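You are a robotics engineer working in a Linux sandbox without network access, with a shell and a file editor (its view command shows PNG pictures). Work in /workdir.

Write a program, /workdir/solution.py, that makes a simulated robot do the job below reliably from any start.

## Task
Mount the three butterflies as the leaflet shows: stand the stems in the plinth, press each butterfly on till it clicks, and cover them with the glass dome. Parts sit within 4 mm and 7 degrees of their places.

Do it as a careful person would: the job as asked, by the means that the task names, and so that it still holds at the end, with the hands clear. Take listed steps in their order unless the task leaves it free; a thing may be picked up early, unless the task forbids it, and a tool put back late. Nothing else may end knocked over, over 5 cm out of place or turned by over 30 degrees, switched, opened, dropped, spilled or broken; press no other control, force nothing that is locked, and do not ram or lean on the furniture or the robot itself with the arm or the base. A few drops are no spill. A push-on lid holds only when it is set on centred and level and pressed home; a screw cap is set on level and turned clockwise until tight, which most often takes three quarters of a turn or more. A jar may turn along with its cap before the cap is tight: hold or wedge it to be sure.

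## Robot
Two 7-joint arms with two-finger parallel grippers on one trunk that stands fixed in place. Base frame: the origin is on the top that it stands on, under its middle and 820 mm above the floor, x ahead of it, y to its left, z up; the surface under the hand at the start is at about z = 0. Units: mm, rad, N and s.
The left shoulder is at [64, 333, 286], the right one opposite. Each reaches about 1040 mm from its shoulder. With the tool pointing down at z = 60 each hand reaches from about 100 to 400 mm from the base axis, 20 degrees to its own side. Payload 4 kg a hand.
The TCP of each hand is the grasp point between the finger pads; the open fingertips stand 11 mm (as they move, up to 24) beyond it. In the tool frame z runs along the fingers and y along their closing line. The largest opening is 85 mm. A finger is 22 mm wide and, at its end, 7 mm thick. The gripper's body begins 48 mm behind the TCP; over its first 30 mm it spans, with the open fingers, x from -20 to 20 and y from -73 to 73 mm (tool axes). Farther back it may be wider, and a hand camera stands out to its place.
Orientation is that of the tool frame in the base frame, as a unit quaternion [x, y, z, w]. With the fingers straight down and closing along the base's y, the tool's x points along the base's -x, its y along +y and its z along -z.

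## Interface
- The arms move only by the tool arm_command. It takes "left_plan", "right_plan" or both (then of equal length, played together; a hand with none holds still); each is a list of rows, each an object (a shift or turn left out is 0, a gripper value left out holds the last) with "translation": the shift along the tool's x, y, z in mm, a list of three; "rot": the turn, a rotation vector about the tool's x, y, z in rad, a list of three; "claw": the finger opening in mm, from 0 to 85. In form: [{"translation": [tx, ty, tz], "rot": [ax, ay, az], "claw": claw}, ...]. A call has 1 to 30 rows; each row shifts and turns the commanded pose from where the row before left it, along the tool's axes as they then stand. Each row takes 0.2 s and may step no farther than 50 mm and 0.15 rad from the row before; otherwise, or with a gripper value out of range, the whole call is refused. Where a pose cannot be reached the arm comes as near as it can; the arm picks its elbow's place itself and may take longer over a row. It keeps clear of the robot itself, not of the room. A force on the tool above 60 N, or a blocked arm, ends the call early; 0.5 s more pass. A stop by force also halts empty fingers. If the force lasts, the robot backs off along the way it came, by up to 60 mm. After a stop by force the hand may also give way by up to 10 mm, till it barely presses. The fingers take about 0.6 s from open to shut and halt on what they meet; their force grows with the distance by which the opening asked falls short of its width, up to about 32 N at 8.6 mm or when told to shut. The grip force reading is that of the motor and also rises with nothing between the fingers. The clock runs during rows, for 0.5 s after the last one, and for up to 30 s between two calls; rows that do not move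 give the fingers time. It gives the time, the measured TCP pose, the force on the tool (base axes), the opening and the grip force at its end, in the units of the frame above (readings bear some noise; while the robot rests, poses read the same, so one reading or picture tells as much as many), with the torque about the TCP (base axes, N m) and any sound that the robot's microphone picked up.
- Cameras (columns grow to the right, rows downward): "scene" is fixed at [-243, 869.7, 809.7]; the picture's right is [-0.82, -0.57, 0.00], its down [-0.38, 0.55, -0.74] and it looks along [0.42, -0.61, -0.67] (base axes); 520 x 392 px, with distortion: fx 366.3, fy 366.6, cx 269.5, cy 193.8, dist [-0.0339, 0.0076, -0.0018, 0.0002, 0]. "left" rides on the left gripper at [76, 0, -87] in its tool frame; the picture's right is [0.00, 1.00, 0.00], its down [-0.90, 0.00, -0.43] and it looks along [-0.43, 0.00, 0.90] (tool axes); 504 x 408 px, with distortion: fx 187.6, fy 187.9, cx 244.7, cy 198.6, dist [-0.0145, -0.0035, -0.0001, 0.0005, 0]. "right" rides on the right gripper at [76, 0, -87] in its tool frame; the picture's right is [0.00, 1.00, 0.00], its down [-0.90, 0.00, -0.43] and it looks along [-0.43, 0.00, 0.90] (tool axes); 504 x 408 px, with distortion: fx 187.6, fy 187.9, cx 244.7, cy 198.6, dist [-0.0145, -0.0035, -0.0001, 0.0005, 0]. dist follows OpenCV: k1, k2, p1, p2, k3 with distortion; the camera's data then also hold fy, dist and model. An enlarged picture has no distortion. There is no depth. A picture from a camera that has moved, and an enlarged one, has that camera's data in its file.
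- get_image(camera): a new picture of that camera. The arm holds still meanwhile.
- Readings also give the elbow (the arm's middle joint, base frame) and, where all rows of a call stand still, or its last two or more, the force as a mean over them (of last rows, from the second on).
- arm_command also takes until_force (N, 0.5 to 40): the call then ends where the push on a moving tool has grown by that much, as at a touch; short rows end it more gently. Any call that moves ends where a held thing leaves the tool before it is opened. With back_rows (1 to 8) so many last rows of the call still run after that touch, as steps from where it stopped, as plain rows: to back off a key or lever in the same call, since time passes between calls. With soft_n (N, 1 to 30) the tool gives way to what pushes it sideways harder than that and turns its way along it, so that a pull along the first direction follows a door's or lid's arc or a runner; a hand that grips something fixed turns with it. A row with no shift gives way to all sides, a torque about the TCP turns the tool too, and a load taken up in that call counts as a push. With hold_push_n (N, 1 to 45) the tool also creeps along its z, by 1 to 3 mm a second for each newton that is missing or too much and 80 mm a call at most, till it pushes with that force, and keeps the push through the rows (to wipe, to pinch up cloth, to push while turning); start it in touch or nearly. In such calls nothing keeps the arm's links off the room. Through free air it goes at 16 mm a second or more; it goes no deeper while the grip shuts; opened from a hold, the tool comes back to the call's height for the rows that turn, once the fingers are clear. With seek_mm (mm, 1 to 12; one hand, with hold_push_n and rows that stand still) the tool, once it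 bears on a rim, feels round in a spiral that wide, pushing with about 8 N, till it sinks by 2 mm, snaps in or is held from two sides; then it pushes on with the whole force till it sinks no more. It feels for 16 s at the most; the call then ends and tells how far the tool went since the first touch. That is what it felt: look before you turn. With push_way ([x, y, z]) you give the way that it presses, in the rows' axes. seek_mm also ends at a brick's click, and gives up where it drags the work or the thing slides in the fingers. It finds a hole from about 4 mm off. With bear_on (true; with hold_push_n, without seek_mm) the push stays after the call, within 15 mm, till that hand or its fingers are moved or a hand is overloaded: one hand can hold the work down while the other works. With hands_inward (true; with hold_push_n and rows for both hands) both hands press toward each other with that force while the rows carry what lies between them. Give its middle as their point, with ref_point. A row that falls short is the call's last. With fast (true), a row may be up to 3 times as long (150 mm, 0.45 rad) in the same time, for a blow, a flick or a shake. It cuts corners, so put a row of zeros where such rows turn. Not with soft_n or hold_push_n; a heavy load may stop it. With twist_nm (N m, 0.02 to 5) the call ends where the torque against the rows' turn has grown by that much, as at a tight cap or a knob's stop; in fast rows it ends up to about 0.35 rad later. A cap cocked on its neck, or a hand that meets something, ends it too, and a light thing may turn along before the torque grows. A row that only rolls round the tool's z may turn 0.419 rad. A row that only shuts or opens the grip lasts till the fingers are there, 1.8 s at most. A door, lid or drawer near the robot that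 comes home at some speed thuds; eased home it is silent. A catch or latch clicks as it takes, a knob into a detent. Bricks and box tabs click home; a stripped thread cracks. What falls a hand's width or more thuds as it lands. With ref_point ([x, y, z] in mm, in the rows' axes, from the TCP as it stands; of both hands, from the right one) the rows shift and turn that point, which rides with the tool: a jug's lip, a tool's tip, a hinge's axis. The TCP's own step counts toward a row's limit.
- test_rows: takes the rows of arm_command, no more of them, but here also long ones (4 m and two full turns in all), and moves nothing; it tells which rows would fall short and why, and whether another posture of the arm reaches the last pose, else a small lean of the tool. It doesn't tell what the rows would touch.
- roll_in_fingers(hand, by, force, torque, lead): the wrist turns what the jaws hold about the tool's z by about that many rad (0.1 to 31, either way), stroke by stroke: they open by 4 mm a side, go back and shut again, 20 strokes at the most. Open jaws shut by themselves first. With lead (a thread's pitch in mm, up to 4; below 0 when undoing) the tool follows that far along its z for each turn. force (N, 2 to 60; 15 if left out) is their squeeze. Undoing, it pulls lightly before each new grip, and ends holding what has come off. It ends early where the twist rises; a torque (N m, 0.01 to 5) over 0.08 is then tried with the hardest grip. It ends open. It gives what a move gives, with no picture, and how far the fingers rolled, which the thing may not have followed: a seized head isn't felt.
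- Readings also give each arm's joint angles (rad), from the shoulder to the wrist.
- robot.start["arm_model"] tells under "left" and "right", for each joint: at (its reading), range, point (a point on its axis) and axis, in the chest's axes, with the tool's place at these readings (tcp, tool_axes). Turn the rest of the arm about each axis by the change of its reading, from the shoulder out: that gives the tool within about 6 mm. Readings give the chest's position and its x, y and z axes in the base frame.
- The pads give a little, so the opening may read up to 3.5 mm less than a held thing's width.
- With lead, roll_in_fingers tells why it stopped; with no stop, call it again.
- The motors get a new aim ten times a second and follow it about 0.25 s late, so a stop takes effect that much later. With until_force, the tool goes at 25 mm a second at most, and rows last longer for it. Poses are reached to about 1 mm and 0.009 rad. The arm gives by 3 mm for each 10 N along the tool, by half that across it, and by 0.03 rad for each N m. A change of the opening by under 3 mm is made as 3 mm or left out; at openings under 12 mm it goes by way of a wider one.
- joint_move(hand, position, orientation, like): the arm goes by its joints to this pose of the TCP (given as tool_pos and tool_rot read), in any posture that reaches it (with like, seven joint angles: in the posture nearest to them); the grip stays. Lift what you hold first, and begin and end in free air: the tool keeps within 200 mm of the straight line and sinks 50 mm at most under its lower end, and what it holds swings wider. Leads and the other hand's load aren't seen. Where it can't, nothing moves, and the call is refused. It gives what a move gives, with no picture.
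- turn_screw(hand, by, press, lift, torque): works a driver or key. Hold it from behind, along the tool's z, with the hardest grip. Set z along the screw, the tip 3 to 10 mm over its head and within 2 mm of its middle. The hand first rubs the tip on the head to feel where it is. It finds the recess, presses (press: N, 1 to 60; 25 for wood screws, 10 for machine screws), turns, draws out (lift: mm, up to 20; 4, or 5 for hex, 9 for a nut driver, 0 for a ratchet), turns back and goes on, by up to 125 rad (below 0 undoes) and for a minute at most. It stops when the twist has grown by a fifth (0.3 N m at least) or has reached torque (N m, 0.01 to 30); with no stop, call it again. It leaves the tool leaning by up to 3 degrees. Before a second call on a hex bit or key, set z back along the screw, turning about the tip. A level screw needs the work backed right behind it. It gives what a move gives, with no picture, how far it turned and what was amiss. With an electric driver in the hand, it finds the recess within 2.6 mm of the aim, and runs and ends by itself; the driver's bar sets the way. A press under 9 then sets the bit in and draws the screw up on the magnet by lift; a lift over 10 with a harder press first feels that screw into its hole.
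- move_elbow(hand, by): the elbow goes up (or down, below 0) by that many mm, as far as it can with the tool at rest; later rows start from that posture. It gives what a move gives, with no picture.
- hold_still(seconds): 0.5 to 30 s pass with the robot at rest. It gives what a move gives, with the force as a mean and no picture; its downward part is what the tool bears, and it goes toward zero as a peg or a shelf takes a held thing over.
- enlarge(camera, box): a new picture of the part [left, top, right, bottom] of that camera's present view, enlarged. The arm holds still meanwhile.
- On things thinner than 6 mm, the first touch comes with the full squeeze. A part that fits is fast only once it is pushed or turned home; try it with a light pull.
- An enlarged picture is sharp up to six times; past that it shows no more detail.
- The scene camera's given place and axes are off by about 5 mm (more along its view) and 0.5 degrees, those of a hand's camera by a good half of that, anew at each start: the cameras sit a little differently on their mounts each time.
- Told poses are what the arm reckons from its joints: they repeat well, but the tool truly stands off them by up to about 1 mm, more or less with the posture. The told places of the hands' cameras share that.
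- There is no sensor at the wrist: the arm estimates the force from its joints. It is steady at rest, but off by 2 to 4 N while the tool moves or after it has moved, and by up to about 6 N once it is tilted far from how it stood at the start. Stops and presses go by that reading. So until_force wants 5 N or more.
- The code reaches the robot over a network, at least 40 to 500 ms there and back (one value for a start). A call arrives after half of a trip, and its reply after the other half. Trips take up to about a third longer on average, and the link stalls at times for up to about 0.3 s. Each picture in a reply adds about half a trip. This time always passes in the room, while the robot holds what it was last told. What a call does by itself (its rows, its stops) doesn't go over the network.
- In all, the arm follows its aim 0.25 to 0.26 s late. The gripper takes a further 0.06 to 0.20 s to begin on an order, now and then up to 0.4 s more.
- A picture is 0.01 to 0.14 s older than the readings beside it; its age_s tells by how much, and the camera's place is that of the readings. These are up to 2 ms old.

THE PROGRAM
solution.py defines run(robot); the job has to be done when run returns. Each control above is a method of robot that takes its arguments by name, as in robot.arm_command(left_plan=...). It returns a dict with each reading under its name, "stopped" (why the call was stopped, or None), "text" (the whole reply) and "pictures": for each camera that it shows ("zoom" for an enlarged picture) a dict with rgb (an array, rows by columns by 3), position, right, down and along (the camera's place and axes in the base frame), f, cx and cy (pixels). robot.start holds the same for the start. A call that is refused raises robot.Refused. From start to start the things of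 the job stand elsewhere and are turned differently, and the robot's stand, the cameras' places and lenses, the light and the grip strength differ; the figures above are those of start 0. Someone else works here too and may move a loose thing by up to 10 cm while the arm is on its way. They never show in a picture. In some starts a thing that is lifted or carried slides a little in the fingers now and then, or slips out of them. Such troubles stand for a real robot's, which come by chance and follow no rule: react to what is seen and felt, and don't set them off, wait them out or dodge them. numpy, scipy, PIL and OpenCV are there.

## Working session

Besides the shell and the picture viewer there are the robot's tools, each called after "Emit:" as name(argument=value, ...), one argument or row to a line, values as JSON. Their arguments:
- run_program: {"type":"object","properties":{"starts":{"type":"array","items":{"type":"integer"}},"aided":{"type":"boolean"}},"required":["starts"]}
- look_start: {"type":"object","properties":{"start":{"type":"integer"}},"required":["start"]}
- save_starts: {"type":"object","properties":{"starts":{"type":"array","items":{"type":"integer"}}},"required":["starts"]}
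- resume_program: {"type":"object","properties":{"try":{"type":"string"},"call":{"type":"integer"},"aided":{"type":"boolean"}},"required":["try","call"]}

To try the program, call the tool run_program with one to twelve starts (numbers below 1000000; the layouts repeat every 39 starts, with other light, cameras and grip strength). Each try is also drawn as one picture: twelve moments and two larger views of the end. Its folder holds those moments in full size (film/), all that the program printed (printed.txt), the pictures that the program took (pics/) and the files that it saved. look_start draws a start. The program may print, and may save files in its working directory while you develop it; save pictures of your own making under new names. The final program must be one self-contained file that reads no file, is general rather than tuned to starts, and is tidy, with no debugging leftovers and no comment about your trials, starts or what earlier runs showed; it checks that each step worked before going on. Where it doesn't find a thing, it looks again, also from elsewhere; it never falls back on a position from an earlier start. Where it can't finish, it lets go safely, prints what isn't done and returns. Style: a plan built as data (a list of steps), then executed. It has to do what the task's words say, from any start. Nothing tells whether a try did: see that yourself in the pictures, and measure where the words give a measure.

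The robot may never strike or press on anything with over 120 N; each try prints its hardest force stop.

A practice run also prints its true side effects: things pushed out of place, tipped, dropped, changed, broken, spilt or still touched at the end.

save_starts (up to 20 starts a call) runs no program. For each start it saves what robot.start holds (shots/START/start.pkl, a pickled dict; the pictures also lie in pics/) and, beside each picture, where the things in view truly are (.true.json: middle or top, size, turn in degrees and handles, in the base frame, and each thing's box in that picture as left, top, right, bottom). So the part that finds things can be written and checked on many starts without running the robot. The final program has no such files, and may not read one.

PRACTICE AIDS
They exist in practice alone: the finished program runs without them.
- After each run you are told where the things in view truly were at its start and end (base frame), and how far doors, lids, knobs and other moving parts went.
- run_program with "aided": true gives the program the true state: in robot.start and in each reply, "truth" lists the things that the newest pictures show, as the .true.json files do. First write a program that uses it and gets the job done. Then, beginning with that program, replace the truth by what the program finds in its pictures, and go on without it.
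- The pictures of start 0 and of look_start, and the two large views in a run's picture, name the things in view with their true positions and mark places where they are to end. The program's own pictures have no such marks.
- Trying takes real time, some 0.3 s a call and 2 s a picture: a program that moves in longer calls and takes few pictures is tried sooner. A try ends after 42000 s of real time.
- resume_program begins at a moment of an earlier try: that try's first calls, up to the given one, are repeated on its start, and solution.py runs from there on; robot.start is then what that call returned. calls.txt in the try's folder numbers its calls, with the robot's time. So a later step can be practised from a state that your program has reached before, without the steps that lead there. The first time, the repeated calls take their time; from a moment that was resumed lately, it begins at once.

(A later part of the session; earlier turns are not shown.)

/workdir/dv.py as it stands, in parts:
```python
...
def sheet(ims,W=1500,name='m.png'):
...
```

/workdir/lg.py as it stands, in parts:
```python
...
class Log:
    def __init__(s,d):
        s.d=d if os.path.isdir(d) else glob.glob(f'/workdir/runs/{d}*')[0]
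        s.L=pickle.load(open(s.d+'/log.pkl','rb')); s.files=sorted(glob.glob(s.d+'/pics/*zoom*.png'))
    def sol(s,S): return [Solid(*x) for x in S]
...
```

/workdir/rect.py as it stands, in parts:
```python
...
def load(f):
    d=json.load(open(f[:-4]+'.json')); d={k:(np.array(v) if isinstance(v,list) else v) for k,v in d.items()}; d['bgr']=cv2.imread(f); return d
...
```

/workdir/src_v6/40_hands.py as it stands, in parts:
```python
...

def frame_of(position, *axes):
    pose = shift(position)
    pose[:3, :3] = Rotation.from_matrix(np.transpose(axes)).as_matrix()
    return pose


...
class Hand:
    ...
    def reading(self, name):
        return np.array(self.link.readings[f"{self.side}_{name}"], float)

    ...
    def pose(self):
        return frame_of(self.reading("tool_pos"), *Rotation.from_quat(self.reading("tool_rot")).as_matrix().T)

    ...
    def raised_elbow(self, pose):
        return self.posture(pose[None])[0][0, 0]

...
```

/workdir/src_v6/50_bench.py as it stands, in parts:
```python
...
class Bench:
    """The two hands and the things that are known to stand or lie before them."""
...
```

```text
truly, at the start (base frame, mm): long brass stem middle [365.0, -153.0, 65.0], turned -90.0 degrees; medium brass stem middle [289.0, -153.0, 50.0], turned -90.0 degrees; short brass stem middle [327.0, -153.0, 35.0], turned -90.0 degrees; glass dome middle [239.0, -35.0, 96.0], turned 45.0 degrees; blue enamel butterfly middle [263.0, -371.0, 38.0], turned -90.0 degrees; orange enamel butterfly middle [347.0, -371.0, 38.0], turned -90.0 degrees; yellow enamel butterfly middle [305.0, -371.0, 38.0], turned -90.0 degrees; lavender oil bottle pump middle [399.0, -665.0, 157.0], slid to -0.0 (shut 0.0, open 14.0); nail lamp plug middle [668.0, -100.0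, 260.0], turned -90.0 degrees; wax warmer plug middle [668.0, 100.0, 260.0], turned -90.0 degrees; make-up lamp switch middle [668.0, -190.0, 375.0], turned to 50.0 degrees (shut 0.0, open 50.0); curling wand switch middle [285.0, -480.0, 44.0], turned to -0.0 degrees (shut 0.0, open 50.0); battery charger plug middle [668.0, -455.0, 260.0], turned -90.0 degrees; oil diffuser lid middle [540.0, -650.0, 108.0], turned to -0.0 degrees (shut 0.0, open 100.0); oil diffuser plug middle [668.0, -590.0, 260.0], turned -90.0 degrees; lavender oil bottle middle [405.0, -665.0, 67.0], turned -90.0 degrees
truly, at the end (base frame, mm): long brass stem middle [347.0, -257.0, 67.0], turned -90.0 degrees; medium brass stem middle [315.0, -238.0, 52.0], turned -121.0 degrees; short brass stem middle [314.0, -274.0, 37.0], turned -15.0 degrees; glass dome middle [327.0, -255.0, 114.0], turned 45.0 degrees; blue enamel butterfly middle [347.0, -257.0, 131.0], turned -89.0 degrees; orange enamel butterfly middle [315.0, -238.0, 101.0], turned 89.0 degrees; yellow enamel butterfly middle [314.0, -274.0, 71.0], turned -90.0 degrees; lavender oil bottle pump middle [399.0, -665.0, 157.0], slid to -0.0 (shut 0.0, open 14.0); hair dryer switch middle [363.0, 313.0, 48.0], turned to -0.0 degrees (shut 0.0, open 50.0); roller heater lid middle [534.0, 265.0, 102.0], turned to -0.0 degrees (shut 0.0, open 95.0); hair dryer middle [345.0, 280.0, 36.0], turned -90.0 degrees; curling wand switch middle [285.0, -480.0, 44.0], turned to -0.0 degrees (shut 0.0, open 50.0); lavender oil bottle middle [405.0, -665.0, 67.0], turned -90.0 degrees; curling wand middle [290.0, -580.0, 18.0], turned -90.0 degrees; roller heater switch middle [465.0, 190.0, 28.0], turned to -0.0 degrees (shut 0.0, open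 50.0); oil diffuser lid middle [540.0, -650.0, 108.0], turned to -0.0 degrees (shut 0.0, open 100.0)
truly, parts that move: lavender oil bottle pump slides from 0 (shut) to 14 (open) mm: -0 at the start, -0 to -0 on the way, -0 at the end; make-up lamp switch turns from 0 (shut) to 50 (open) degrees: 50 at the start, 50 to 50 on the way, 50 at the end; curling wand switch turns from 0 (shut) to 50 (open) degrees: -0 at the start, -0 to -0 on the way, -0 at the end; oil diffuser lid turns from 0 (shut) to 100 (open) degrees: -0 at the start, -0 to -0 on the way, -0 at the end; wax heat dial turns from 0 (shut) to 140 (open) degrees: 0 at the start, 0 to 0 on the way, 0 at the end; sprung minus contact slides from 0 (shut) to 4 (open) mm: -0 at the start, -0 to -0 on the way, -0 at the end; roller heater switch turns from 0 (shut) to 50 (open) degrees: -0 at the start, -0 to -0 on the way, -0 at the end; roller heater lid turns from 0 (shut) to 95 (open) degrees: -0 at the start, -0 to -0 on the way, -0 at the end
Setback: cannot find the dome
The butterflies are mounted and covered.

start 4230: the program ran to its end; ended at 551 s after 390 calls; force stops 0; side effects: none; picture: runs/035_start4230/film.png
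truly, at the start (base frame, mm): long brass stem middle [315.0, -203.0, 65.0], turned -90.0 degrees; medium brass stem middle [239.0, -203.0, 50.0], turned -90.0 degrees; short brass stem middle [211.0, -122.0, 31.0], turned -12.0 degrees; glass dome middle [298.0, -94.0, 98.0], turned -87.0 degrees; blue enamel butterfly middle [213.0, -421.0, 38.0], turned -90.0 degrees; orange enamel butterfly middle [297.0, -421.0, 38.0], turned -90.0 degrees; yellow enamel butterfly middle [255.0, -421.0, 38.0], turned -90.0 degrees; oil diffuser plug middle [618.0, -640.0, 260.0], turned -90.0 degrees; nail lamp plug middle [618.0, -150.0, 260.0], turned -90.0 degrees; lavender oil bottle pump middle [349.0, -715.0, 157.0], slid to -0.0 (shut 0.0, open 14.0); oil diffuser lid middle [490.0, -700.0, 108.0], turned to -0.0 degrees (shut 0.0, open 100.0); battery charger plug middle [618.0, -505.0, 260.0], turned -90.0 degrees; wax warmer plug middle [618.0, 50.0, 260.0], turned -90.0 degrees; perfume bottle middle [524.0, -603.0, 510.0], turned -91.0 degrees; curling wand plug middle [618.0, -440.0, 260.0], turned -90.0 degrees; oil diffuser cord middle [603.0, -629.0, 83.0]
truly, at the end (base frame, mm): long brass stem middle [296.0, -306.0, 67.0], turned -90.0 degrees; medium brass stem middle [265.0, -287.0, 52.0], turned -120.0 degrees; short brass stem middle [265.0, -324.0, 37.0], turned -43.0 degrees; glass dome middle [276.0, -305.0, 114.0], turned -88.0 degrees; blue enamel butterfly middle [296.0, -306.0, 131.0], turned -92.0 degrees; orange enamel butterfly middle [265.0, -287.0, 101.0], turned 88.0 degrees; yellow enamel butterfly middle [265.0, -324.0, 71.0], turned -90.0 degrees; lavender oil bottle pump middle [349.0, -715.0, 157.0], slid to -0.0 (shut 0.0,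 open 14.0); hair dryer switch middle [313.0, 263.0, 48.0], turned to -0.0 degrees (shut 0.0, open 50.0); roller heater lid middle [484.0, 215.0, 102.0], turned to -0.0 degrees (shut 0.0, open 95.0); hair dryer middle [295.0, 230.0, 36.0], turned -90.0 degrees; curling wand switch middle [235.0, -530.0, 44.0], turned to -0.0 degrees (shut 0.0, open 50.0); lavender oil bottle middle [355.0, -715.0, 67.0], turned -90.0 degrees; perfume bottle middle [524.0, -603.0, 510.0], turned -91.0 degrees; curling wand middle [240.0, -630.0, 18.0], turned -90.0 degrees; roller heater switch middle [415.0, 140.0, 28.0], turned to -0.0 degrees (shut 0.0, open 50.0)
truly, parts that move: lavender oil bottle pump slides from 0 (shut) to 14 (open) mm: -0 at the start, -0 to -0 on the way, -0 at the end; oil diffuser lid turns from 0 (shut) to 100 (open) degrees: -0 at the start, -0 to -0 on the way, -0 at the end; wax heat dial turns from 0 (shut) to 140 (open) degrees: 0 at the start, 0 to 0 on the way, 0 at the end; curling wand switch turns from 0 (shut) to 50 (open) degrees: -0 at the start, -0 to -0 on the way, -0 at the end; ring box lid turns from 0 (shut) to 115 (open) degrees: -0 at the start, -0 to -0 on the way, -0 at the end; nail lamp button slides from 0 (shut) to 3 (open) mm: -0 at the start, -0 to -0 on the way, -0 at the end; roller heater switch turns from 0 (shut) to 50 (open) degrees: -0 at the start, -0 to -0 on the way, -0 at the end; roller heater lid turns from 0 (shut) to 95 (open) degrees: -0 at the start, -0 to -0 on the way, -0 at the end
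The butterflies are mounted and covered.

start 2698: the program ran to its end; ended at 1539 s after 1124 calls; force stops 0; side effects: none; picture: runs/035_start2698/film.png
truly, at the start (base frame, mm): long brass stem middle [365.0, -203.0, 65.0], turned -90.0 degrees; medium brass stem middle [289.0, -203.0, 50.0], turned -90.0 degrees; short brass stem middle [274.0, -34.0, 23.0], turned -90.0 degrees; glass dome middle [359.0, -88.0, 98.0], turned -9.0 degrees; blue enamel butterfly middle [242.0, -437.0, 12.0], turned -2.0 degrees; orange enamel butterfly middle [347.0, -421.0, 38.0], turned -90.0 degrees; yellow enamel butterfly middle [305.0, -421.0, 38.0], turned -90.0 degrees; lavender oil bottle pump middle [399.0, -715.0, 157.0], slid to -0.0 (shut 0.0, open 14.0); wax warmer plug middle [668.0, 50.0, 260.0], turned -90.0 degrees; nail lamp plug middle [668.0, -150.0, 260.0], turned -90.0 degrees; curling wand plug middle [668.0, -440.0, 260.0], turned -90.0 degrees; oil diffuser lid middle [540.0, -700.0, 108.0], turned to -0.0 degrees (shut 0.0, open 100.0); oil diffuser plug middle [668.0, -640.0, 260.0], turned -90.0 degrees; curling wand switch middle [285.0, -530.0, 44.0], turned to -0.0 degrees (shut 0.0, open 50.0); rechargeable cell middle [390.0, -531.0, 8.0], turned -70.0 degrees; curling wand cord middle [550.0, -447.0, 49.0]
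truly, at the end (base frame, mm): long brass stem middle [347.0, -304.0, 67.0], turned -90.0 degrees; medium brass stem middle [317.0, -287.0, 52.0], turned -104.0 degrees; short brass stem middle [316.0, -322.0, 37.0], turned 75.0 degrees; glass dome middle [360.0, -86.0, 98.0], turned -9.0 degrees; blue enamel butterfly middle [267.0, -446.0, 12.0], turned 36.0 degrees; orange enamel butterfly middle [317.0, -287.0, 101.0], turned 90.0 degrees; yellow enamel butterfly middle [316.0, -322.0, 71.0], turned -90.0 degrees; lavender oil bottle pump middle [399.0, -715.0, 157.0], slid to -0.0 (shut 0.0, open 14.0); hair dryer switch middle [363.0, 263.0, 48.0], turned to -0.0 degrees (shut 0.0, open 50.0); roller heater lid middle [534.0, 215.0, 102.0], turned to -0.0 degrees (shut 0.0, open 95.0); hair dryer middle [345.0, 230.0, 36.0], turned -90.0 degrees; curling wand switch middle [285.0, -530.0, 44.0], turned to -0.0 degrees (shut 0.0, open 50.0); lavender oil bottle middle [405.0, -715.0, 67.0], turned -90.0 degrees; curling wand middle [290.0, -630.0, 18.0], turned -90.0 degrees; roller heater switch middle [465.0, 140.0, 28.0], turned to -0.0 degrees (shut 0.0, open 50.0); oil diffuser lid middle [540.0, -700.0, 108.0], turned to -0.0 degrees (shut 0.0, open 100.0)
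truly, parts that move: lavender oil bottle pump slides from 0 (shut) to 14 (open) mm: -0 at the start, -0 to -0 on the way, -0 at the end; oil diffuser lid turns from 0 (shut) to 100 (open) degrees: -0 at the start, -0 to -0 on the way, -0 at the end; curling wand switch turns from 0 (shut) to 50 (open) degrees: -0 at the start, -0 to -0 on the way, -0 at the end; wax heat dial turns from 0 (shut) to 140 (open) degrees: 0 at the start, 0 to 0 on the way, 0 at the end; nail lamp button slides from 0 (shut) to 3 (open) mm: -0 at the start, -0 to -0 on the way, -0 at the end; roller heater switch turns from 0 (shut) to 50 (open) degrees: -0 at the start, -0 to -0 on the way, -0 at the end; roller heater lid turns from 0 (shut) to 95 (open) degrees: -0 at the start, -0 to -0 on the way, -0 at the end; hair dryer switch turns from 0 (shut) to 50 (open) degrees: -0 at the start, -0 to -0 on the way, -0 at the end
Setback: the fingers did not get hold of the blue butterfly
Setback: the fingers did not get hold of the blue butterfly
Setback: the fingers did not get hold of the blue butterfly
Setback: the fingers did not get hold of the blue butterfly
Setback: the fingers did not get hold of the blue butterfly
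Setback: the fingers did not get hold of the blue butterfly
Setback: the fingers did not get hold of the blue butterfly
Setback: the fingers did not get hold of the blue butterfly
Setback: the fingers did not get hold of the blue butterfly
Setback: the fingers did not get hold of the blue butterfly
Setback: the fingers did not get hold of the blue butterfly
Setback: the fingers did not get hold of the blue butterfly
Setback: the fingers did not get hold of the blue butterfly
Setback: the fingers met something on their way to the blue butterfly
Setback: the fingers met something on their way to the blue butterfly
Setback: the fingers met something on their way to the blue butterfly
Setback: the fingers met something on their way to the blue butterfly
Setback: the fingers met something on their way to the blue butterfly
Setback: the fingers met something on their way to the blue butterfly
Setback: the fingers met something on their way to the blue butterfly
Not mounted: blue butterfly, dome
```

Emit:
save_starts(
  starts=[3516,2698],
)

```text
shots/3516: start.pkl, pics/000_scene.true.json, pics/000_right.true.json, pics/000_left.true.json
shots/2698: start.pkl, pics/000_scene.true.json, pics/000_right.true.json, pics/000_left.true.json
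```

View /workdir/runs/035_start3516/film.png

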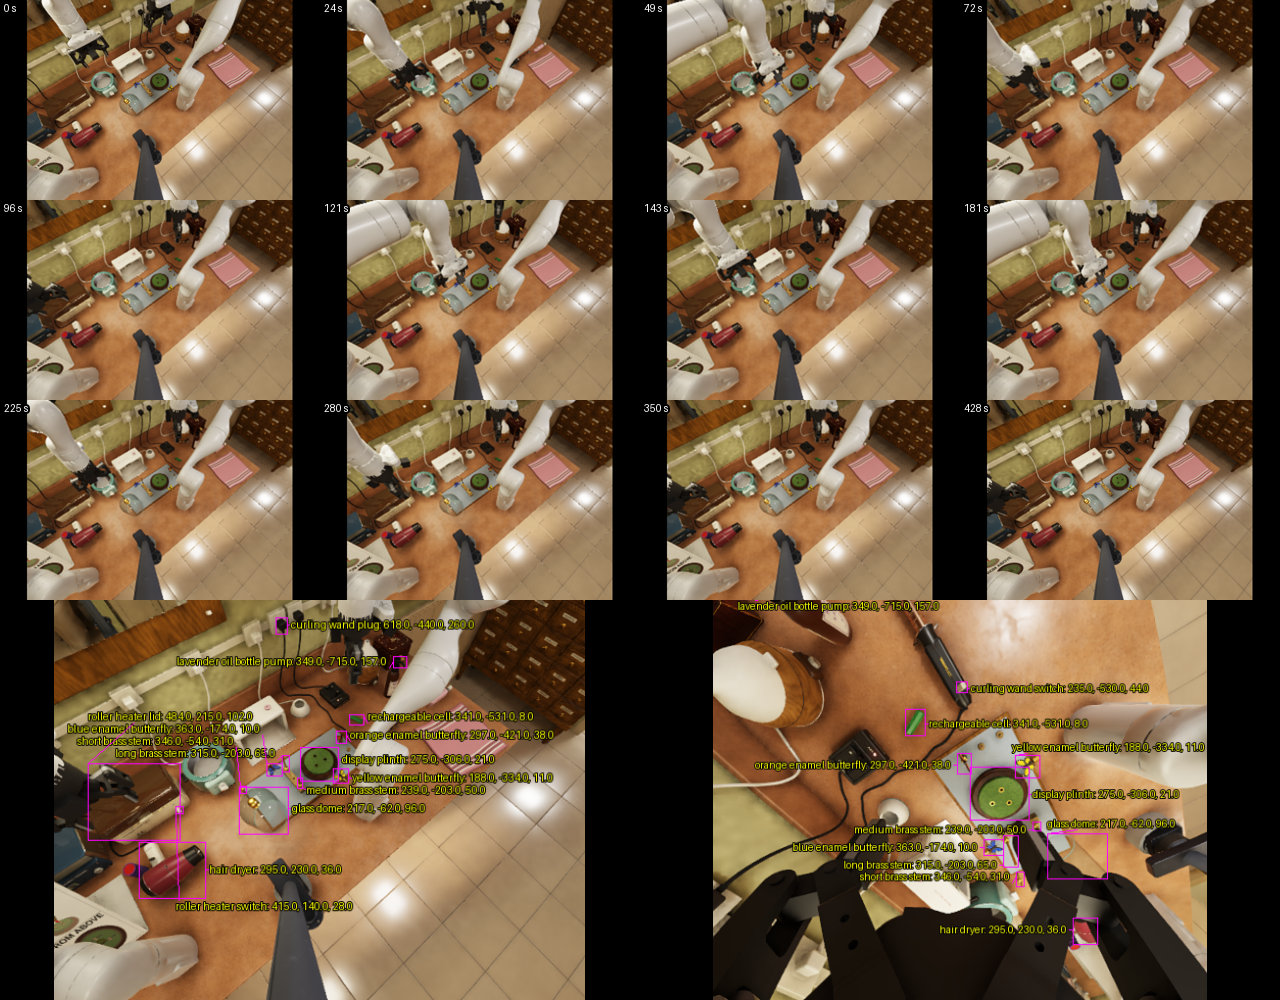

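```bash
cd /workdir; head -50 runs/035_start3516/calls.txt | awk '{printf "%s:%s ", $1,$4}'; ls runs/035_start3516/pics | head -30 | tr '\n' ' '
```

```text
1:arm_command 2:arm_command 3:move_elbow 4:arm_command 5:hold_still 6:arm_command 7:arm_command 8:arm_command 9:arm_command 10:arm_command 11:arm_command 12:arm_command 13:arm_command 14:arm_command 15:hold_still 16:arm_command 17:arm_command 18:arm_command 19:arm_command 20:arm_command 21:arm_command 22:arm_command 23:arm_command 24:arm_command 25:move_elbow 26:enlarge 27:enlarge 28:enlarge 29:enlarge 30:enlarge 31:enlarge 32:enlarge 33:enlarge 34:enlarge 35:enlarge 36:arm_command 37:hold_still 38:arm_command 39:arm_command 40:arm_command 41:arm_command 42:arm_command 43:arm_command 44:arm_command 45:arm_command 46:arm_command 47:arm_command 48:arm_command 49:arm_command 50:hold_still 000_left.json 000_left.png 000_right.json 000_right.png 000_scene.json 000_scene.png 032_zoom.json 032_zoom.png 033_zoom.json 033_zoom.png 034_zoom.json 034_zoom.png 036_zoom.json 036_zoom.png 037_zoom.json 037_zoom.png 038_zoom.json 038_zoom.png 039_zoom.json 039_zoom.png 041_zoom.json 041_zoom.png 042_zoom.json 042_zoom.png 043_zoom.json 043_zoom.png 088_zoom.json 088_zoom.png 089_zoom.json 089_zoom.png 
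```

```bash
cd /workdir; cat > t54.py <<'EOF'
from mock import *
np.set_printoptions(precision=2)
for d in sorted(glob.glob('shots/*'),key=lambda d:int(d[6:])):
    s=pickle.load(open(d+'/start.pkl','rb'))
    class R: start=s
    b=Bench(R); out=[]
    for h in b.hands:
        out.append(f"{h.pose[:3,3].round(0)} q{np.array(s[h.side+'_joint angles']).round(1)} el{norm(h.reading('elbow')-h.raised_elbow(h.pose)):.0f}")
    print(d[6:],*out)
s=pickle.load(open('shots/3516/start.pkl','rb'))
print(s['arm_model']['right'] if len(str(s['arm_model']['right']))<2500 else '')
print(s['right_tool_rot'],s['right_elbow'])
EOF
python3 t54.py | cut -c1-1500
```

```text
0 [451. -83. 311.] q[ 0.9  0.7  0.2  0.9 -0.1  1.6  2.4] el14 [ 392. -445.  260.] q[ 0.7  0.4  1.5  1.9 -0.4  1.3 -2.3] el149
1 [372. -54. 282.] q[ 0.9  0.5 -0.   1.3  0.   1.3  2.3] el6 [ 351. -520.  352.] q[-0.3  0.1  0.4  1.6 -0.   1.4 -2.5] el5
2 [460.  -4. 361.] q[ 0.8  0.5  0.1  1.  -0.1  1.6  2.5] el8 [ 443. -631.  289.] q[-0.4  0.5  0.4  1.4 -0.2  1.4 -2.3] el41
3 [459. -17. 361.] q[ 0.6  0.5 -0.2  1.   0.1  1.6  2.4] el28 [ 440. -506.  275.] q[ 0.1  0.3  0.7  1.6 -0.2  1.3 -2.5] el65
4 [542. -46. 281.] q[ 0.7  0.8  0.   0.8 -0.   1.6  2.5] el5 [ 426. -452.  322.] q[ 0.4  0.2  0.9  1.6 -0.2  1.4 -2.6] el63
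5 [543.  -6. 284.] q[ 0.5  0.7 -0.2  0.9  0.1  1.5  2.5] el32 [ 406. -477.  309.] q[ 0.2  0.2  0.8  1.7 -0.1  1.3 -2.6] el45
6 [460. -10. 360.] q[ 0.6  0.5 -0.2  1.   0.1  1.6  2.4] el30 [ 403. -480.  299.] q[ 0.2  0.2  0.8  1.7 -0.2  1.3 -2.5] el49
7 [542. -45. 290.] q[ 0.6  0.8 -0.2  0.7  0.1  1.6  2.4] el25 [ 418. -644.  290.] q[-0.5  0.4  0.4  1.4 -0.2  1.4 -2.3] el37
8 [460. -10. 361.] q[ 0.8  0.5  0.1  1.  -0.1  1.6  2.5] el7 [ 414. -628.  283.] q[-0.6  0.4  0.2  1.5 -0.1  1.3 -2.4] el16
9 [375. -29. 254.] q[ 0.6  0.5 -0.3  1.4  0.1  1.2  2.2] el44 [ 393. -536.  320.] q[-0.1  0.2  0.5  1.6 -0.1  1.4 -2.5] el33
10 [372. -51. 348.] q[ 0.9  0.4  0.1  1.2 -0.   1.5  2.3] el1 [ 348. -530.  354.] q[-0.2  0.1  0.4  1.6 -0.   1.4 -2.5] el9
11 [374. -39. 275.] q[ 0.9  0.4  0.1  1.4 -0.   1.3  2.3] el7 [ 428. -486.  271.] q[ 0.1  0.3  0.7  1.7 -0.2  1.2 -2.5] el53
12 [460. -11. 361.] q[ 0.7  0.5  0.   1.  -0.   1.6  2.4] el4 [ 428. -619.  275.] q[-0.5  0.4  0.3  1.5 -0.1  1.3 -2.4] el22
13 [454. -73. 360.] q[ 0.8  0.6  0.1  0.8 -0.   1.7  2.4] el1 [ 464. -592.  272.] q[-0.3  0.5  0.4  1.4 -0.2  1.3 -2.4] el44
14 [460. -14. 361.] q[ 0.6  0.5 -0.2  1.   0.1  1.6  2.4] el28 [ 431. -556.  334.] q[-0.2  0.3  0.6  1.4 -0.2  1.4 -2.4] el44
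15 [454. -77. 360.] q[ 0.8  0.7  0.1  0.8 -0.   1.7  2.4] el1 [ 414. -628.  336.] q[-0.5  0.4  0.4  1.3 -0.1  1.5 -2.3] el32
16 [458. -33. 361.] q[ 0.5  0.6 -0.4  0.9  0.2  1.7  2.3] el54 [ 432. -649.  303.] q[-0.5  0.4  0.3  1.3 -0.1  1.4 -2.3] el30
17 [452. -84. 289.] q[ 0.9  0.7  0.2  1.  -0.1  1.5  2.4] el16 [ 396. -435.  309.] q[ 0.8  0.4  1.6  1.8 -0.4  1.4 -2.3] el145
18 [453. -80. 329.] q[ 0.9  0.6  0.2  0.9 -0.1  1.6  2.4] el12 [ 355. -517.  358.] q[-0.2  0.1  0.4  1.6 -0.   1.5 -2.5] el8
19 [454. -74. 361.] q[ 0.8  0.6  0.1  0.8 -0.   1.7  2.4] el1 [ 434. -452.  305.] q[ 0.4  0.3  0.9  1.6 -0.2  1.3 -2.6] el66
20 [451. -90. 305.] q[ 0.9  0.7  0.2  0.9 -0.1  1.6  2.4] el15 [ 422. -623.  308.] q[-0.4  0.4  0.4  1.4 -0.2  1.4 -2.3] el38
21 [459. -30. 361.] q[ 0.8  0.6  0.1  0.9 -0.   1.7  2.4] el3 [ 385. -496.  325.] q[ 0.   0.1  0.6  1.7 -0.1  1.4 -2.6] el23
22 [452. -82. 359.] q[ 0.8  0.7  0.1  0.7 -0.   1.7  2.4] el1 [ 407. -477.  282.] q[ 0.3  0.2  0.8  1.7 -0.2  1.2 -2.5] el57
23 [538. -75. 328.] q[ 0.6  0.9 -0.3  0.4  0.2  1.8  2.4] el24 [ 454. -481.  336.] q[ 0.3  0.3  0.9  1.5 -0.3  1.5 -2.5] el82
24 [539. -68. 324.] q[ 0.7  0.8  0.1  0.5 -0.1  1.8  2.5] el1 [ 429. -588.  356.] q[-0.3  0.3  0.5  1.3 -0.2  1.5 -2.4] el43
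25 [459. -24. 361.] q[ 0.5  0.6 -0.5  0.9  0.3  1.7  2.2] el59 [ 402. -481.  293.] q[ 0.2  0.2  0.8  1.7 -0.2  1.3 -2.5] el52
26 [539. -69. 332.] q[ 0.6  0.9 -0.3  0.4  0.2  1.8  2.4] el24 [ 433. -551.  352.] q[ 0.   0.3  0.8  1.4 -0.2  1.5 -2.4] el67
27 [457. -52. 361.] q[ 0.5  0.7 -0.6  0.8  0.3  1.7  2.2] el67 [ 434. -520.  286.] q[ 0.   0.3  0.7  1.6 -0.2  1.3 -2.5] el57
28 [459. -16. 361.] q[ 0.8  0.5  0.1  1.  -0.1  1.6  2.5] el5 [ 461. -584.  277.] q[-0.3  0.4  0.4  1.4 -0.2  1.3 -2.4] el45
29 [369. -71. 351.] q[ 0.9  0.5 -0.1  1.1  0.   1.6  2.2] el13 [ 394. -562.  315.] q[-0.3  0.2  0.5  1.6 -0.1  1.4 -2.4] el30
30 [535. -93. 259.] q[ 0.7  0.9  0.1  0.7 -0.1  1.6  2.4] el1 [ 360. -470.  331.] q[-0.1  0.   0.4  1.7 -0.   1.4 -2.7] el2
31 [460. -17. 361.] q[ 0.7  0.5  0.   1.  -0.   1.6  2.4] el5 [ 461. -594.  268.] q[-0.3  0.4  0.4  1.4 -0.2  1.3 -2.4] el42
32 [453. -82. 306.] q[ 0.9  0.6  0.2  0.9 -0.1  1.6  2.4] el14 [ 449. -499.  324.] q[ 0.2  0.3  0.9  1.5 -0.3  1.4 -2.5] el76
33 [537. -86. 292.] q[ 0.7  0.9  0.1  0.6 -0.1  1.7  2.4] el0 [ 437. -521.  309.] q[-0.   0.3  0.6  1.5 -0.2  1.4 -2.5] el53
34 [373. -44. 271.] q[ 0.9  0.5  0.1  1.4 -0.1  1.3  2.3] el7 [ 434. -641.  275.] q[-0.4  0.5  0.4  1.4 -0.2  1.3 -2.3] el41
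35 [537. -83. 289.] q[ 0.6  0.9 -0.3  0.6  0.2  1.7  2.4] el31 [ 450. -505.  324.] q[ 0.   0.3  0.7  1.5 -0.2  1.4 -2.5] el55
36 [540. -63. 325.] q[ 0.6  0.9 -0.3  0.5  0.2  1.8  2.4] el27 [ 394. -594.  294.] q[-0.5  0.3  0.3  1.6 -0.1  1.3 -2.4] el22
37 [459.  -3. 361.] q[ 0.6  0.5 -0.2  1.   0.1  1.6  2.4] el26 [ 409. -538.  270.] q[-0.1  0.3  0.6  1.7 -0.2  1.2 -2.4] el46
38 [460.  -1. 361.] q[ 0.8  0.5  0.1  1.  -0.1  1.6  2.5] el9 [ 419. -467.  349.] q[ 0.4  0.2  0.9  1.6 -0.2  1.5 -2.6] el57
39 [375. -33. 259.] q[ 0.8  0.4 -0.1  1.4  0.   1.3  2.3] el12 [ 433. -565.  320.] q[-0.2  0.3  0.5  1.4 -0.2  1.4 -2.4] el44
2698 [459. -21. 360.] q[ 0.8  0.5  0.1  1.  -0.1  1.7  2.5] el9 [ 418. -533.  286.] q[-0.   0.3  0.7  1.6 -0.2  1.3 -2.4] el53
3516 [373. -52. 339.] q[ 0.9  0.4 -0.   1.2  0.   1.5  2.3] el7 [ 376. -392.  328.] q[ 1.8 -0.7  1.2  1.8  0.7  1.7  2.4] el291
{'at': [1.82823, -0.73618, 1.16885, 1.78006, 0.67073, 1.67342, 2.44503], 'range': [[-3.05433, 3.05433], [-2.19911, 2.19911], [-3.05433, 3.05433], [0.03491, 2.53073], [-3.05433, 3.05433], [-2.04204, 2.04204], [-3.05433, 3.05433]], 'point': [[60.0, -330.0, -128.3], [65.2, -328.6, 0.0], [107.3, -463.6, 155.9], [139.8, -596.6, 315.8], [295.2, -460.0, 341.2], [375.9, -392.3, 352.1], [375.9, -392.1, 184.7]], 'axis': [[0.0, 0.0, 1.0], [-0.967, -0.2546, 0.0], [-0.1709, 0.6493, -0.7411], [-0.552, 0.5599, 0.6179], [-0.7628, -0.6384, -0.103], [-0.6417, 0.7669, -0.0004], [-0.0007, -0.0001, 1.0]], 'slides': [False, False, False, False, False, False, False], 'tcp': [376.0, -392.1, 42.6], 'tool_axes': [[-1.0, -0.0002, -0.0007], [-0.0002, 1.0, 0.0001], [0.0007, 0.0001, -1.0]]}
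[0.0, 1.0, 0.0, 0.0] [140.1, -597.1, 601.7]
```

Emit:
save_starts(
  starts=[900001,900002,900003,900004,900005,900006,900007,900008,900009,900010,900011,900012,900013,900014,900015,900016,900017,900018,900019,900020],
)

```text
shots/900001: start.pkl, pics/000_scene.true.json, pics/000_right.true.json, pics/000_left.true.json
shots/900002: start.pkl, pics/000_scene.true.json, pics/000_right.true.json, pics/000_left.true.json
shots/900003: start.pkl, pics/000_scene.true.json, pics/000_right.true.json, pics/000_left.true.json
shots/900004: start.pkl, pics/000_scene.true.json, pics/000_right.true.json, pics/000_left.true.json
shots/900005: start.pkl, pics/000_scene.true.json, pics/000_right.true.json, pics/000_left.true.json
shots/900006: start.pkl, pics/000_scene.true.json, pics/000_right.true.json, pics/000_left.true.json
shots/900007: start.pkl, pics/000_scene.true.json, pics/000_right.true.json, pics/000_left.true.json
shots/900008: start.pkl, pics/000_scene.true.json, pics/000_right.true.json, pics/000_left.true.json
shots/900009: start.pkl, pics/000_scene.true.json, pics/000_right.true.json, pics/000_left.true.json
shots/900010: start.pkl, pics/000_scene.true.json, pics/000_right.true.json, pics/000_left.true.json
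shots/900011: start.pkl, pics/000_scene.true.json, pics/000_right.true.json, pics/000_left.true.json
shots/900012: start.pkl, pics/000_scene.true.json, pics/000_right.true.json, pics/000_left.true.json
shots/900013: start.pkl, pics/000_scene.true.json, pics/000_right.true.json, pics/000_left.true.json
shots/900014: start.pkl, pics/000_scene.true.json, pics/000_right.true.json, pics/000_left.true.json
shots/900015: start.pkl, pics/000_scene.true.json, pics/000_right.true.json, pics/000_left.true.json
shots/900016: start.pkl, pics/000_scene.true.json, pics/000_right.true.json, pics/000_left.true.json
shots/900017: start.pkl, pics/000_scene.true.json, pics/000_right.true.json, pics/000_left.true.json
shots/900018: start.pkl, pics/000_scene.true.json, pics/000_right.true.json, pics/000_left.true.json
shots/900019: start.pkl, pics/000_scene.true.json, pics/000_right.true.json, pics/000_left.true.json
shots/900020: start.pkl, pics/000_scene.true.json, pics/000_right.true.json, pics/000_left.true.json
```

Emit:
save_starts(
  starts=[900021,900022,900023,900024,900025,900026,900027,900028,900029,900030,900031,900032,900033,900034,900035,900036,900037,900038,900039,900040],
)

```text
shots/900021: start.pkl, pics/000_scene.true.json, pics/000_right.true.json, pics/000_left.true.json
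shots/900022: start.pkl, pics/000_scene.true.json, pics/000_right.true.json, pics/000_left.true.json
shots/900023: start.pkl, pics/000_scene.true.json, pics/000_right.true.json, pics/000_left.true.json
shots/900024: start.pkl, pics/000_scene.true.json, pics/000_right.true.json, pics/000_left.true.json
shots/900025: start.pkl, pics/000_scene.true.json, pics/000_right.true.json, pics/000_left.true.json
shots/900026: start.pkl, pics/000_scene.true.json, pics/000_right.true.json, pics/000_left.true.json
shots/900027: start.pkl, pics/000_scene.true.json, pics/000_right.true.json, pics/000_left.true.json
shots/900028: start.pkl, pics/000_scene.true.json, pics/000_right.true.json, pics/000_left.true.json
shots/900029: start.pkl, pics/000_scene.true.json, pics/000_right.true.json, pics/000_left.true.json
shots/900030: start.pkl, pics/000_scene.true.json, pics/000_right.true.json, pics/000_left.true.json
shots/900031: start.pkl, pics/000_scene.true.json, pics/000_right.true.json, pics/000_left.true.json
shots/900032: start.pkl, pics/000_scene.true.json, pics/000_right.true.json, pics/000_left.true.json
shots/900033: start.pkl, pics/000_scene.true.json, pics/000_right.true.json, pics/000_left.true.json
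shots/900034: start.pkl, pics/000_scene.true.json, pics/000_right.true.json, pics/000_left.true.json
shots/900035: start.pkl, pics/000_scene.true.json, pics/000_right.true.json, pics/000_left.true.json
shots/900036: start.pkl, pics/000_scene.true.json, pics/000_right.true.json, pics/000_left.true.json
shots/900037: start.pkl, pics/000_scene.true.json, pics/000_right.true.json, pics/000_left.true.json
shots/900038: start.pkl, pics/000_scene.true.json, pics/000_right.true.json, pics/000_left.true.json
shots/900039: start.pkl, pics/000_scene.true.json, pics/000_right.true.json, pics/000_left.true.json
shots/900040: start.pkl, pics/000_scene.true.json, pics/000_right.true.json, pics/000_left.true.json
```

Emit:
save_starts(
  starts=[900041,900042,900043,900044,900045,900046,900047,900048,900049,900050,900051,900052,900053,900054,900055,900056,900057,900058,900059,900060],
)

```text
shots/900041: start.pkl, pics/000_scene.true.json, pics/000_right.true.json, pics/000_left.true.json
shots/900042: start.pkl, pics/000_scene.true.json, pics/000_right.true.json, pics/000_left.true.json
shots/900043: start.pkl, pics/000_scene.true.json, pics/000_right.true.json, pics/000_left.true.json
shots/900044: start.pkl, pics/000_scene.true.json, pics/000_right.true.json, pics/000_left.true.json
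shots/900045: start.pkl, pics/000_scene.true.json, pics/000_right.true.json, pics/000_left.true.json
shots/900046: start.pkl, pics/000_scene.true.json, pics/000_right.true.json, pics/000_left.true.json
shots/900047: start.pkl, pics/000_scene.true.json, pics/000_right.true.json, pics/000_left.true.json
shots/900048: start.pkl, pics/000_scene.true.json, pics/000_right.true.json, pics/000_left.true.json
shots/900049: start.pkl, pics/000_scene.true.json, pics/000_right.true.json, pics/000_left.true.json
shots/900050: start.pkl, pics/000_scene.true.json, pics/000_right.true.json, pics/000_left.true.json
shots/900051: start.pkl, pics/000_scene.true.json, pics/000_right.true.json, pics/000_left.true.json
shots/900052: start.pkl, pics/000_scene.true.json, pics/000_right.true.json, pics/000_left.true.json
shots/900053: start.pkl, pics/000_scene.true.json, pics/000_right.true.json, pics/000_left.true.json
shots/900054: start.pkl, pics/000_scene.true.json, pics/000_right.true.json, pics/000_left.true.json
shots/900055: start.pkl, pics/000_scene.true.json, pics/000_right.true.json, pics/000_left.true.json
shots/900056: start.pkl, pics/000_scene.true.json, pics/000_right.true.json, pics/000_left.true.json
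shots/900057: start.pkl, pics/000_scene.true.json, pics/000_right.true.json, pics/000_left.true.json
shots/900058: start.pkl, pics/000_scene.true.json, pics/000_right.true.json, pics/000_left.true.json
shots/900059: start.pkl, pics/000_scene.true.json, pics/000_right.true.json, pics/000_left.true.json
shots/900060: start.pkl, pics/000_scene.true.json, pics/000_right.true.json, pics/000_left.true.json
```

```bash
cd /workdir; python3 t54.py | grep "^9000" | awk -F'el' '{ if ($3>80 || $2+0>70) print }' | cut -c1-200; python3 t54.py | grep "^9000" | sed 's/.*el[0-9]* \[ *\([0-9]*\)\. \(-[0-9]*\)\..*/\2/' | sort -n | tr '\n' ' '
```

```text
900001 [458. -46. 361.] q[ 0.6  0.6 -0.5  0.9  0.3  1.7  2.2] el58 [ 434. -453.  306.] q[ 0.4  0.3  1.   1.6 -0.3  1.3 -2.5] el82
900003 [451. -88. 283.] q[ 0.9  0.7  0.2  1.  -0.1  1.5  2.4] el13 [ 421. -464.  276.] q[ 0.4  0.3  1.   1.7 -0.3  1.3 -2.5] el85
900006 [369. -71. 361.] q[ 1.   0.5  0.1  1.1 -0.   1.6  2.3] el3 [ 378. -447.  326.] q[ 0.9  0.3  1.6  1.7 -0.3  1.4 -2.4] el128
900009 [457. -54. 361.] q[ 0.5  0.7 -0.6  0.8  0.3  1.7  2.2] el66 [ 432. -454.  301.] q[ 0.5  0.3  1.1  1.7 -0.3  1.3 -2.5] el90
900010 [538. -73. 315.] q[ 0.6  0.9 -0.3  0.5  0.2  1.8  2.4] el28 [ 462. -502.  348.] q[ 0.2  0.4  0.9  1.4 -0.3  1.5 -2.4] el86
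900019 [542. -44. 294.] q[ 0.6  0.8 -0.2  0.7  0.1  1.6  2.4] el25 [ 398. -421.  339.] q[ 0.9  0.4  1.6  1.7 -0.4  1.5 -2.4] el148
900025 [460.  -9. 361.] q[ 0.7  0.5  0.   1.  -0.   1.6  2.4] el4 [ 424. -463.  252.] q[ 0.4  0.3  1.   1.8 -0.3  1.2 -2.5] el89
900031 [542. -30. 286.] q[ 0.6  0.8 -0.2  0.8  0.1  1.6  2.4] el28 [ 412. -443.  301.] q[ 0.7  0.4  1.5  1.7 -0.4  1.4 -2.3] el152
900046 [460. -22. 361.] q[ 0.5  0.6 -0.4  0.9  0.2  1.7  2.3] el49 [ 421. -454.  353.] q[ 0.6  0.3  1.2  1.6 -0.2  1.5 -2.5] el84
900048 [536. -91. 272.] q[ 0.7  0.9  0.1  0.6 -0.1  1.6  2.4] el1 [ 449. -472.  310.] q[ 0.3  0.3  0.9  1.6 -0.3  1.4 -2.5] el83
900049 [370. -72. 356.] q[ 0.9  0.5 -0.1  1.1  0.   1.6  2.2] el12 [ 489. -544.  299.] q[-0.   0.5  0.8  1.4 -0.3  1.4 -2.4] el84
-660 -633 -628 -622 -621 -620 -618 -616 -612 -609 -605 -603 -600 -597 -593 -584 -583 -577 -567 -567 -560 -555 -550 -545 -544 -542 -540 -536 -525 -519 -517 -510 -509 -508 -502 -501 -499 -489 -485 -479 -479 -478 -478 -476 -476 -474 -472 -472 -469 -464 -463 -461 -454 -454 -453 -450 -449 -447 -443 -421 
```

```bash
cd /workdir; rm -rf shots/9000*; awk '{printf "%s%s ", $1,substr($4,1,1)}' runs/035_start2698/calls.txt | cut -c1400-2700; python3 -c "
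import json
for t in json.load(open('shots/2698/pics/000_right.true.json'))['things']:
    if 'butterfly' in t['name']: print(t)
"; cat dv.py | head -50
```

```text
2a 303a 304a 305a 306e 307e 308a 309a 310a 311a 312a 313e 314a 315a 316a 317a 318a 319e 320e 321a 322a 323a 324a 325h 326a 327a 328a 329a 330a 331a 332a 333a 334a 335a 336a 337e 338e 339e 340e 341e 342e 343e 344e 345e 346e 347e 348e 349e 350e 351e 352e 353a 354a 355a 356a 357a 358e 359a 360a 361e 362e 363a 364a 365a 366a 367h 368a 369a 370a 371a 372a 373a 374a 375a 376a 377a 378a 379e 380e 381e 382e 383e 384e 385e 386e 387e 388e 389e 390e 391e 392e 393e 394e 395a 396a 397a 398a 399a 400e 401a 402a 403m 404e 405e 406a 407a 408a 409a 410a 411h 412a 413a 414a 415a 416a 417a 418a 419a 420a 421a 422m 423a 424e 425e 426e 427e 428e 429e 430e 431e 432e 433e 434e 435e 436e 437e 438e 439e 440a 441a 442a 443a 444a 445e 446a 447a 448e 449e 450a 451a 452a 453a 454h 455a 456a 457a 458a 459a 460a 461a 462a 463a 464a 465a 466e 467e 468e 469e 470e 471e 472e 473e 474e 475e 476e 477e 478e 479e 480e 481e 482a 483a 484a 485a 486a 487e 488a 489a 490e 491e 492a 493a 494a 495a 496h 497a 498a 499a 500a 501a 502a 503a 504a 505a 506a 507a 508e 509e 510e 511e 512e 513e 514e 515e 516e 517e 518e 519e 520e 521e 522e 523e 524a 525a 526a 527a 528a 529e 530a 531a 532e 533e 534a 535a 536a 537a 538h 539a 540a 541a 542a 543a 544a 545a 546a 547a 548a 549a 550e 551e 552e 553e 554e 555e 556e 557e 558e 559e 560e 561e 562
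{'name': 'blue enamel butterfly', 'centre': [242.0, -437.0, 12.0], 'size': [46.0, 12.0, 44.0], 'yaw': -2.0, 'tilt': 100, 'foot_top_z': [2.0, 22.0], 'box': [289, 18, 322, 56]}
{'name': 'orange enamel butterfly', 'centre': [347.0, -421.0, 38.0], 'size': [46.0, 12.0, 44.0], 'yaw': -90.0, 'tilt': 0, 'foot_top_z': [16.0, 60.0], 'box': [300, 109, 330, 117]}
{'name': 'yellow enamel butterfly', 'centre': [305.0, -421.0, 38.0], 'size': [46.0, 12.0, 44.0], 'yaw': -90.0, 'tilt': 0, 'foot_top_z': [16.0, 60.0], 'box': [303, 79, 337, 90]}
import glob,json,pickle,time,sys
exec(''.join(open(f).read() for f in sorted(glob.glob('/workdir/src/[1-8]*.py'))))
def vload(f,doubt=0.5):
    p=json.load(open(f[:-4]+'.json')); p['rgb']=cv2.imread(f)[...,::-1]; return View(p,eye_of(p),[],doubt)
def draw(view,bodies,slip=None,sc=2,scenery=(),crop=False,solids=()):
    v=copy(view)
    if slip is not None: v.eye=view.eye@twist(slip)
    im=cv2.resize(np.uint8(np.clip(view.rgb[...,::-1]*255,0,255)),None,fx=sc,fy=sc,interpolation=cv2.INTER_CUBIC)
    allp=[]
    for b in bodies:
        P,al,ac,w=outline(b,v.eye[:3,3]); sh=v.shows(P,scenery); uv=(v.pixels(P)+.5)*sc-.5
        for q,s in zip(uv,sh):
            if abs(q).max()<5000: cv2.circle(im,tuple(int(round(t*16)) for t in q),16,(255,0,255) if s else (255,255,0),-1,cv2.LINE_AA,4)
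        allp.append(uv)
    for s in solids:
        if s.is_round:
            a=np.linspace(0,2*np.pi,25); L=[np.c_[s.half[0]*np.cos(a),s.half[0]*np.sin(a),0*a+z*s.half[2]] for z in (-1,1)]
        else:
            L=[np.array([[1,1,z],[1,-1,z],[-1,-1,z],[-1,1,z],[1,1,z]])*s.half for z in (-1,1)]+[np.array([[x,y,-1],[x,y,1]])*s.half for x in(-1,1) for y in (-1,1)]
        for l in L:
            P=carry(s.frame,l)
            if (((P-v.eye[:3,3])@v.eye[:3,2])>5).all(): cv2.polylines(im,[np.int32((v.pixels(P)+.5)*sc)],False,(0,255,0),1)
    if crop and allp:
        a=np.vstack(allp); lo=np.maximum(a.min(0)-25,0).astype(int); hi=(a.max(0)+25).astype(int); c=im[lo[1]:max(hi[1],0),lo[0]:max(hi[0],0)]
        if c.size: im=c
    return im
def sheet(ims,W=1500,name='m.png'):
    rows=[];cur=[];w=0
    for i in ims:
        if w+i.shape[1]>W and cur: rows.append(cur);cur=[];w=0
        cur.append(i);w+=i.shape[1]+3
    rows.append(cur)
    R=[np.hstack([np.pad(i,((0,max(j.shape[0] for j in r)-i.shape[0]+3),(0,3),(0,0))) for i in r]) for r in rows]
    M=max(r.shape[1] for r in R)
    cv2.imwrite('/workdir/'+name,np.vstack([np.pad(r,((0,0),(0,M-r.shape[1]),(0,0))) for r in R]))
def desc(b): return f"{b.name} {np.round(b.pose[:3,3],2)} z{np.round(b.pose[:3,2],3)} tilt {tilt(b.pose):.1f} yaw {np.degrees(np.arctan2(-b.pose[0,1],b.pose[1,1])):.1f}"
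np.set_printoptions(precision=2,suppress=True,linewidth=160)
def rectify(view,frame,ra,rb,s=14,grid=2,slip=None):
    """frame: y right, z up, plane x=0"""
    v=copy(view)
    if slip is not None: v.eye=view.eye@twist(slip)
    A=np.arange(ra[0],ra[1],1/s);Bv=np.arange(rb[1],rb[0],-1/s)
    P=frame[:3,3]+A[None,:,None]*frame[:3,1]+Bv[:,None,None]*frame[:3,2]
    im=np.uint8(np.clip(cv2.remap(v.rgb[...,::-1].copy(),np.float32(v.pixels(P)),None,cv2.INTER_CUBIC),0,1)**.8*255); ov=im.copy()
    for t in range(int(np.ceil(ra[0]/grid))*grid,ra[1],grid):
        x=int(round((t-ra[0])*s)); cv2.line(ov,(x,0),(x,im.shape[0]),(255,255,0),1)
        for o in (im,ov): cv2.putText(o,str(t),(x+1,10),0,.33,(0,0,255))
    for t in range(int(np.ceil(rb[0]/grid))*grid,rb[1],grid):
        y=int(round((rb[1]-t)*s)); cv2.line(ov,(0,y),(im.shape[1],y),(255,255,0),1)
        for o in (im,ov): cv2.putText(o,str(t),(0,y-1),0,.33,(0,0,255))
```

```bash
cd /workdir; cat > t55.py <<'EOF'
from dv import *
d=sys.argv[1]
calls=[l.split() for l in open(d+'/calls.txt')]
E=[int(c[0]) for c in calls if c[3]=='enlarge']; F=sorted(glob.glob(d+'/pics/*zoom*.png'),key=lambda f:int(f.split('/')[-1].split('_')[0]))
print(len(E),len(F))
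ims=[]
for c in map(int,sys.argv[2:]):
    im=cv2.imread(F[E.index(c)]); im=cv2.resize(im,(370,300)); cv2.putText(im,str(c),(5,20),0,.6,(0,0,255)); ims.append(im)
    p=json.load(open(F[E.index(c)][:-4]+'.json')); print(c,np.round(p['position']),np.round(p['along'],2))
sheet(ims)
EOF
python3 t55.py runs/035_start2698 319 320 361 362 404 405 448 449
```

```text
468 468
319 [422. 180. 408.] [-0.43 -0.01 -0.9 ]
320 [ 230. -576.  130.] [ 0.06  0.72 -0.69]
361 [422. 179. 408.] [-0.43 -0.   -0.9 ]
362 [ 259. -578.  130.] [-0.04  0.72 -0.69]
404 [422. 179. 409.] [-0.43  0.01 -0.9 ]
405 [ 270. -584.  123.] [-0.07  0.77 -0.63]
448 [421. 181. 409.] [-0.43 -0.   -0.9 ]
449 [ 290. -566.  143.] [-0.15  0.63 -0.76]
```

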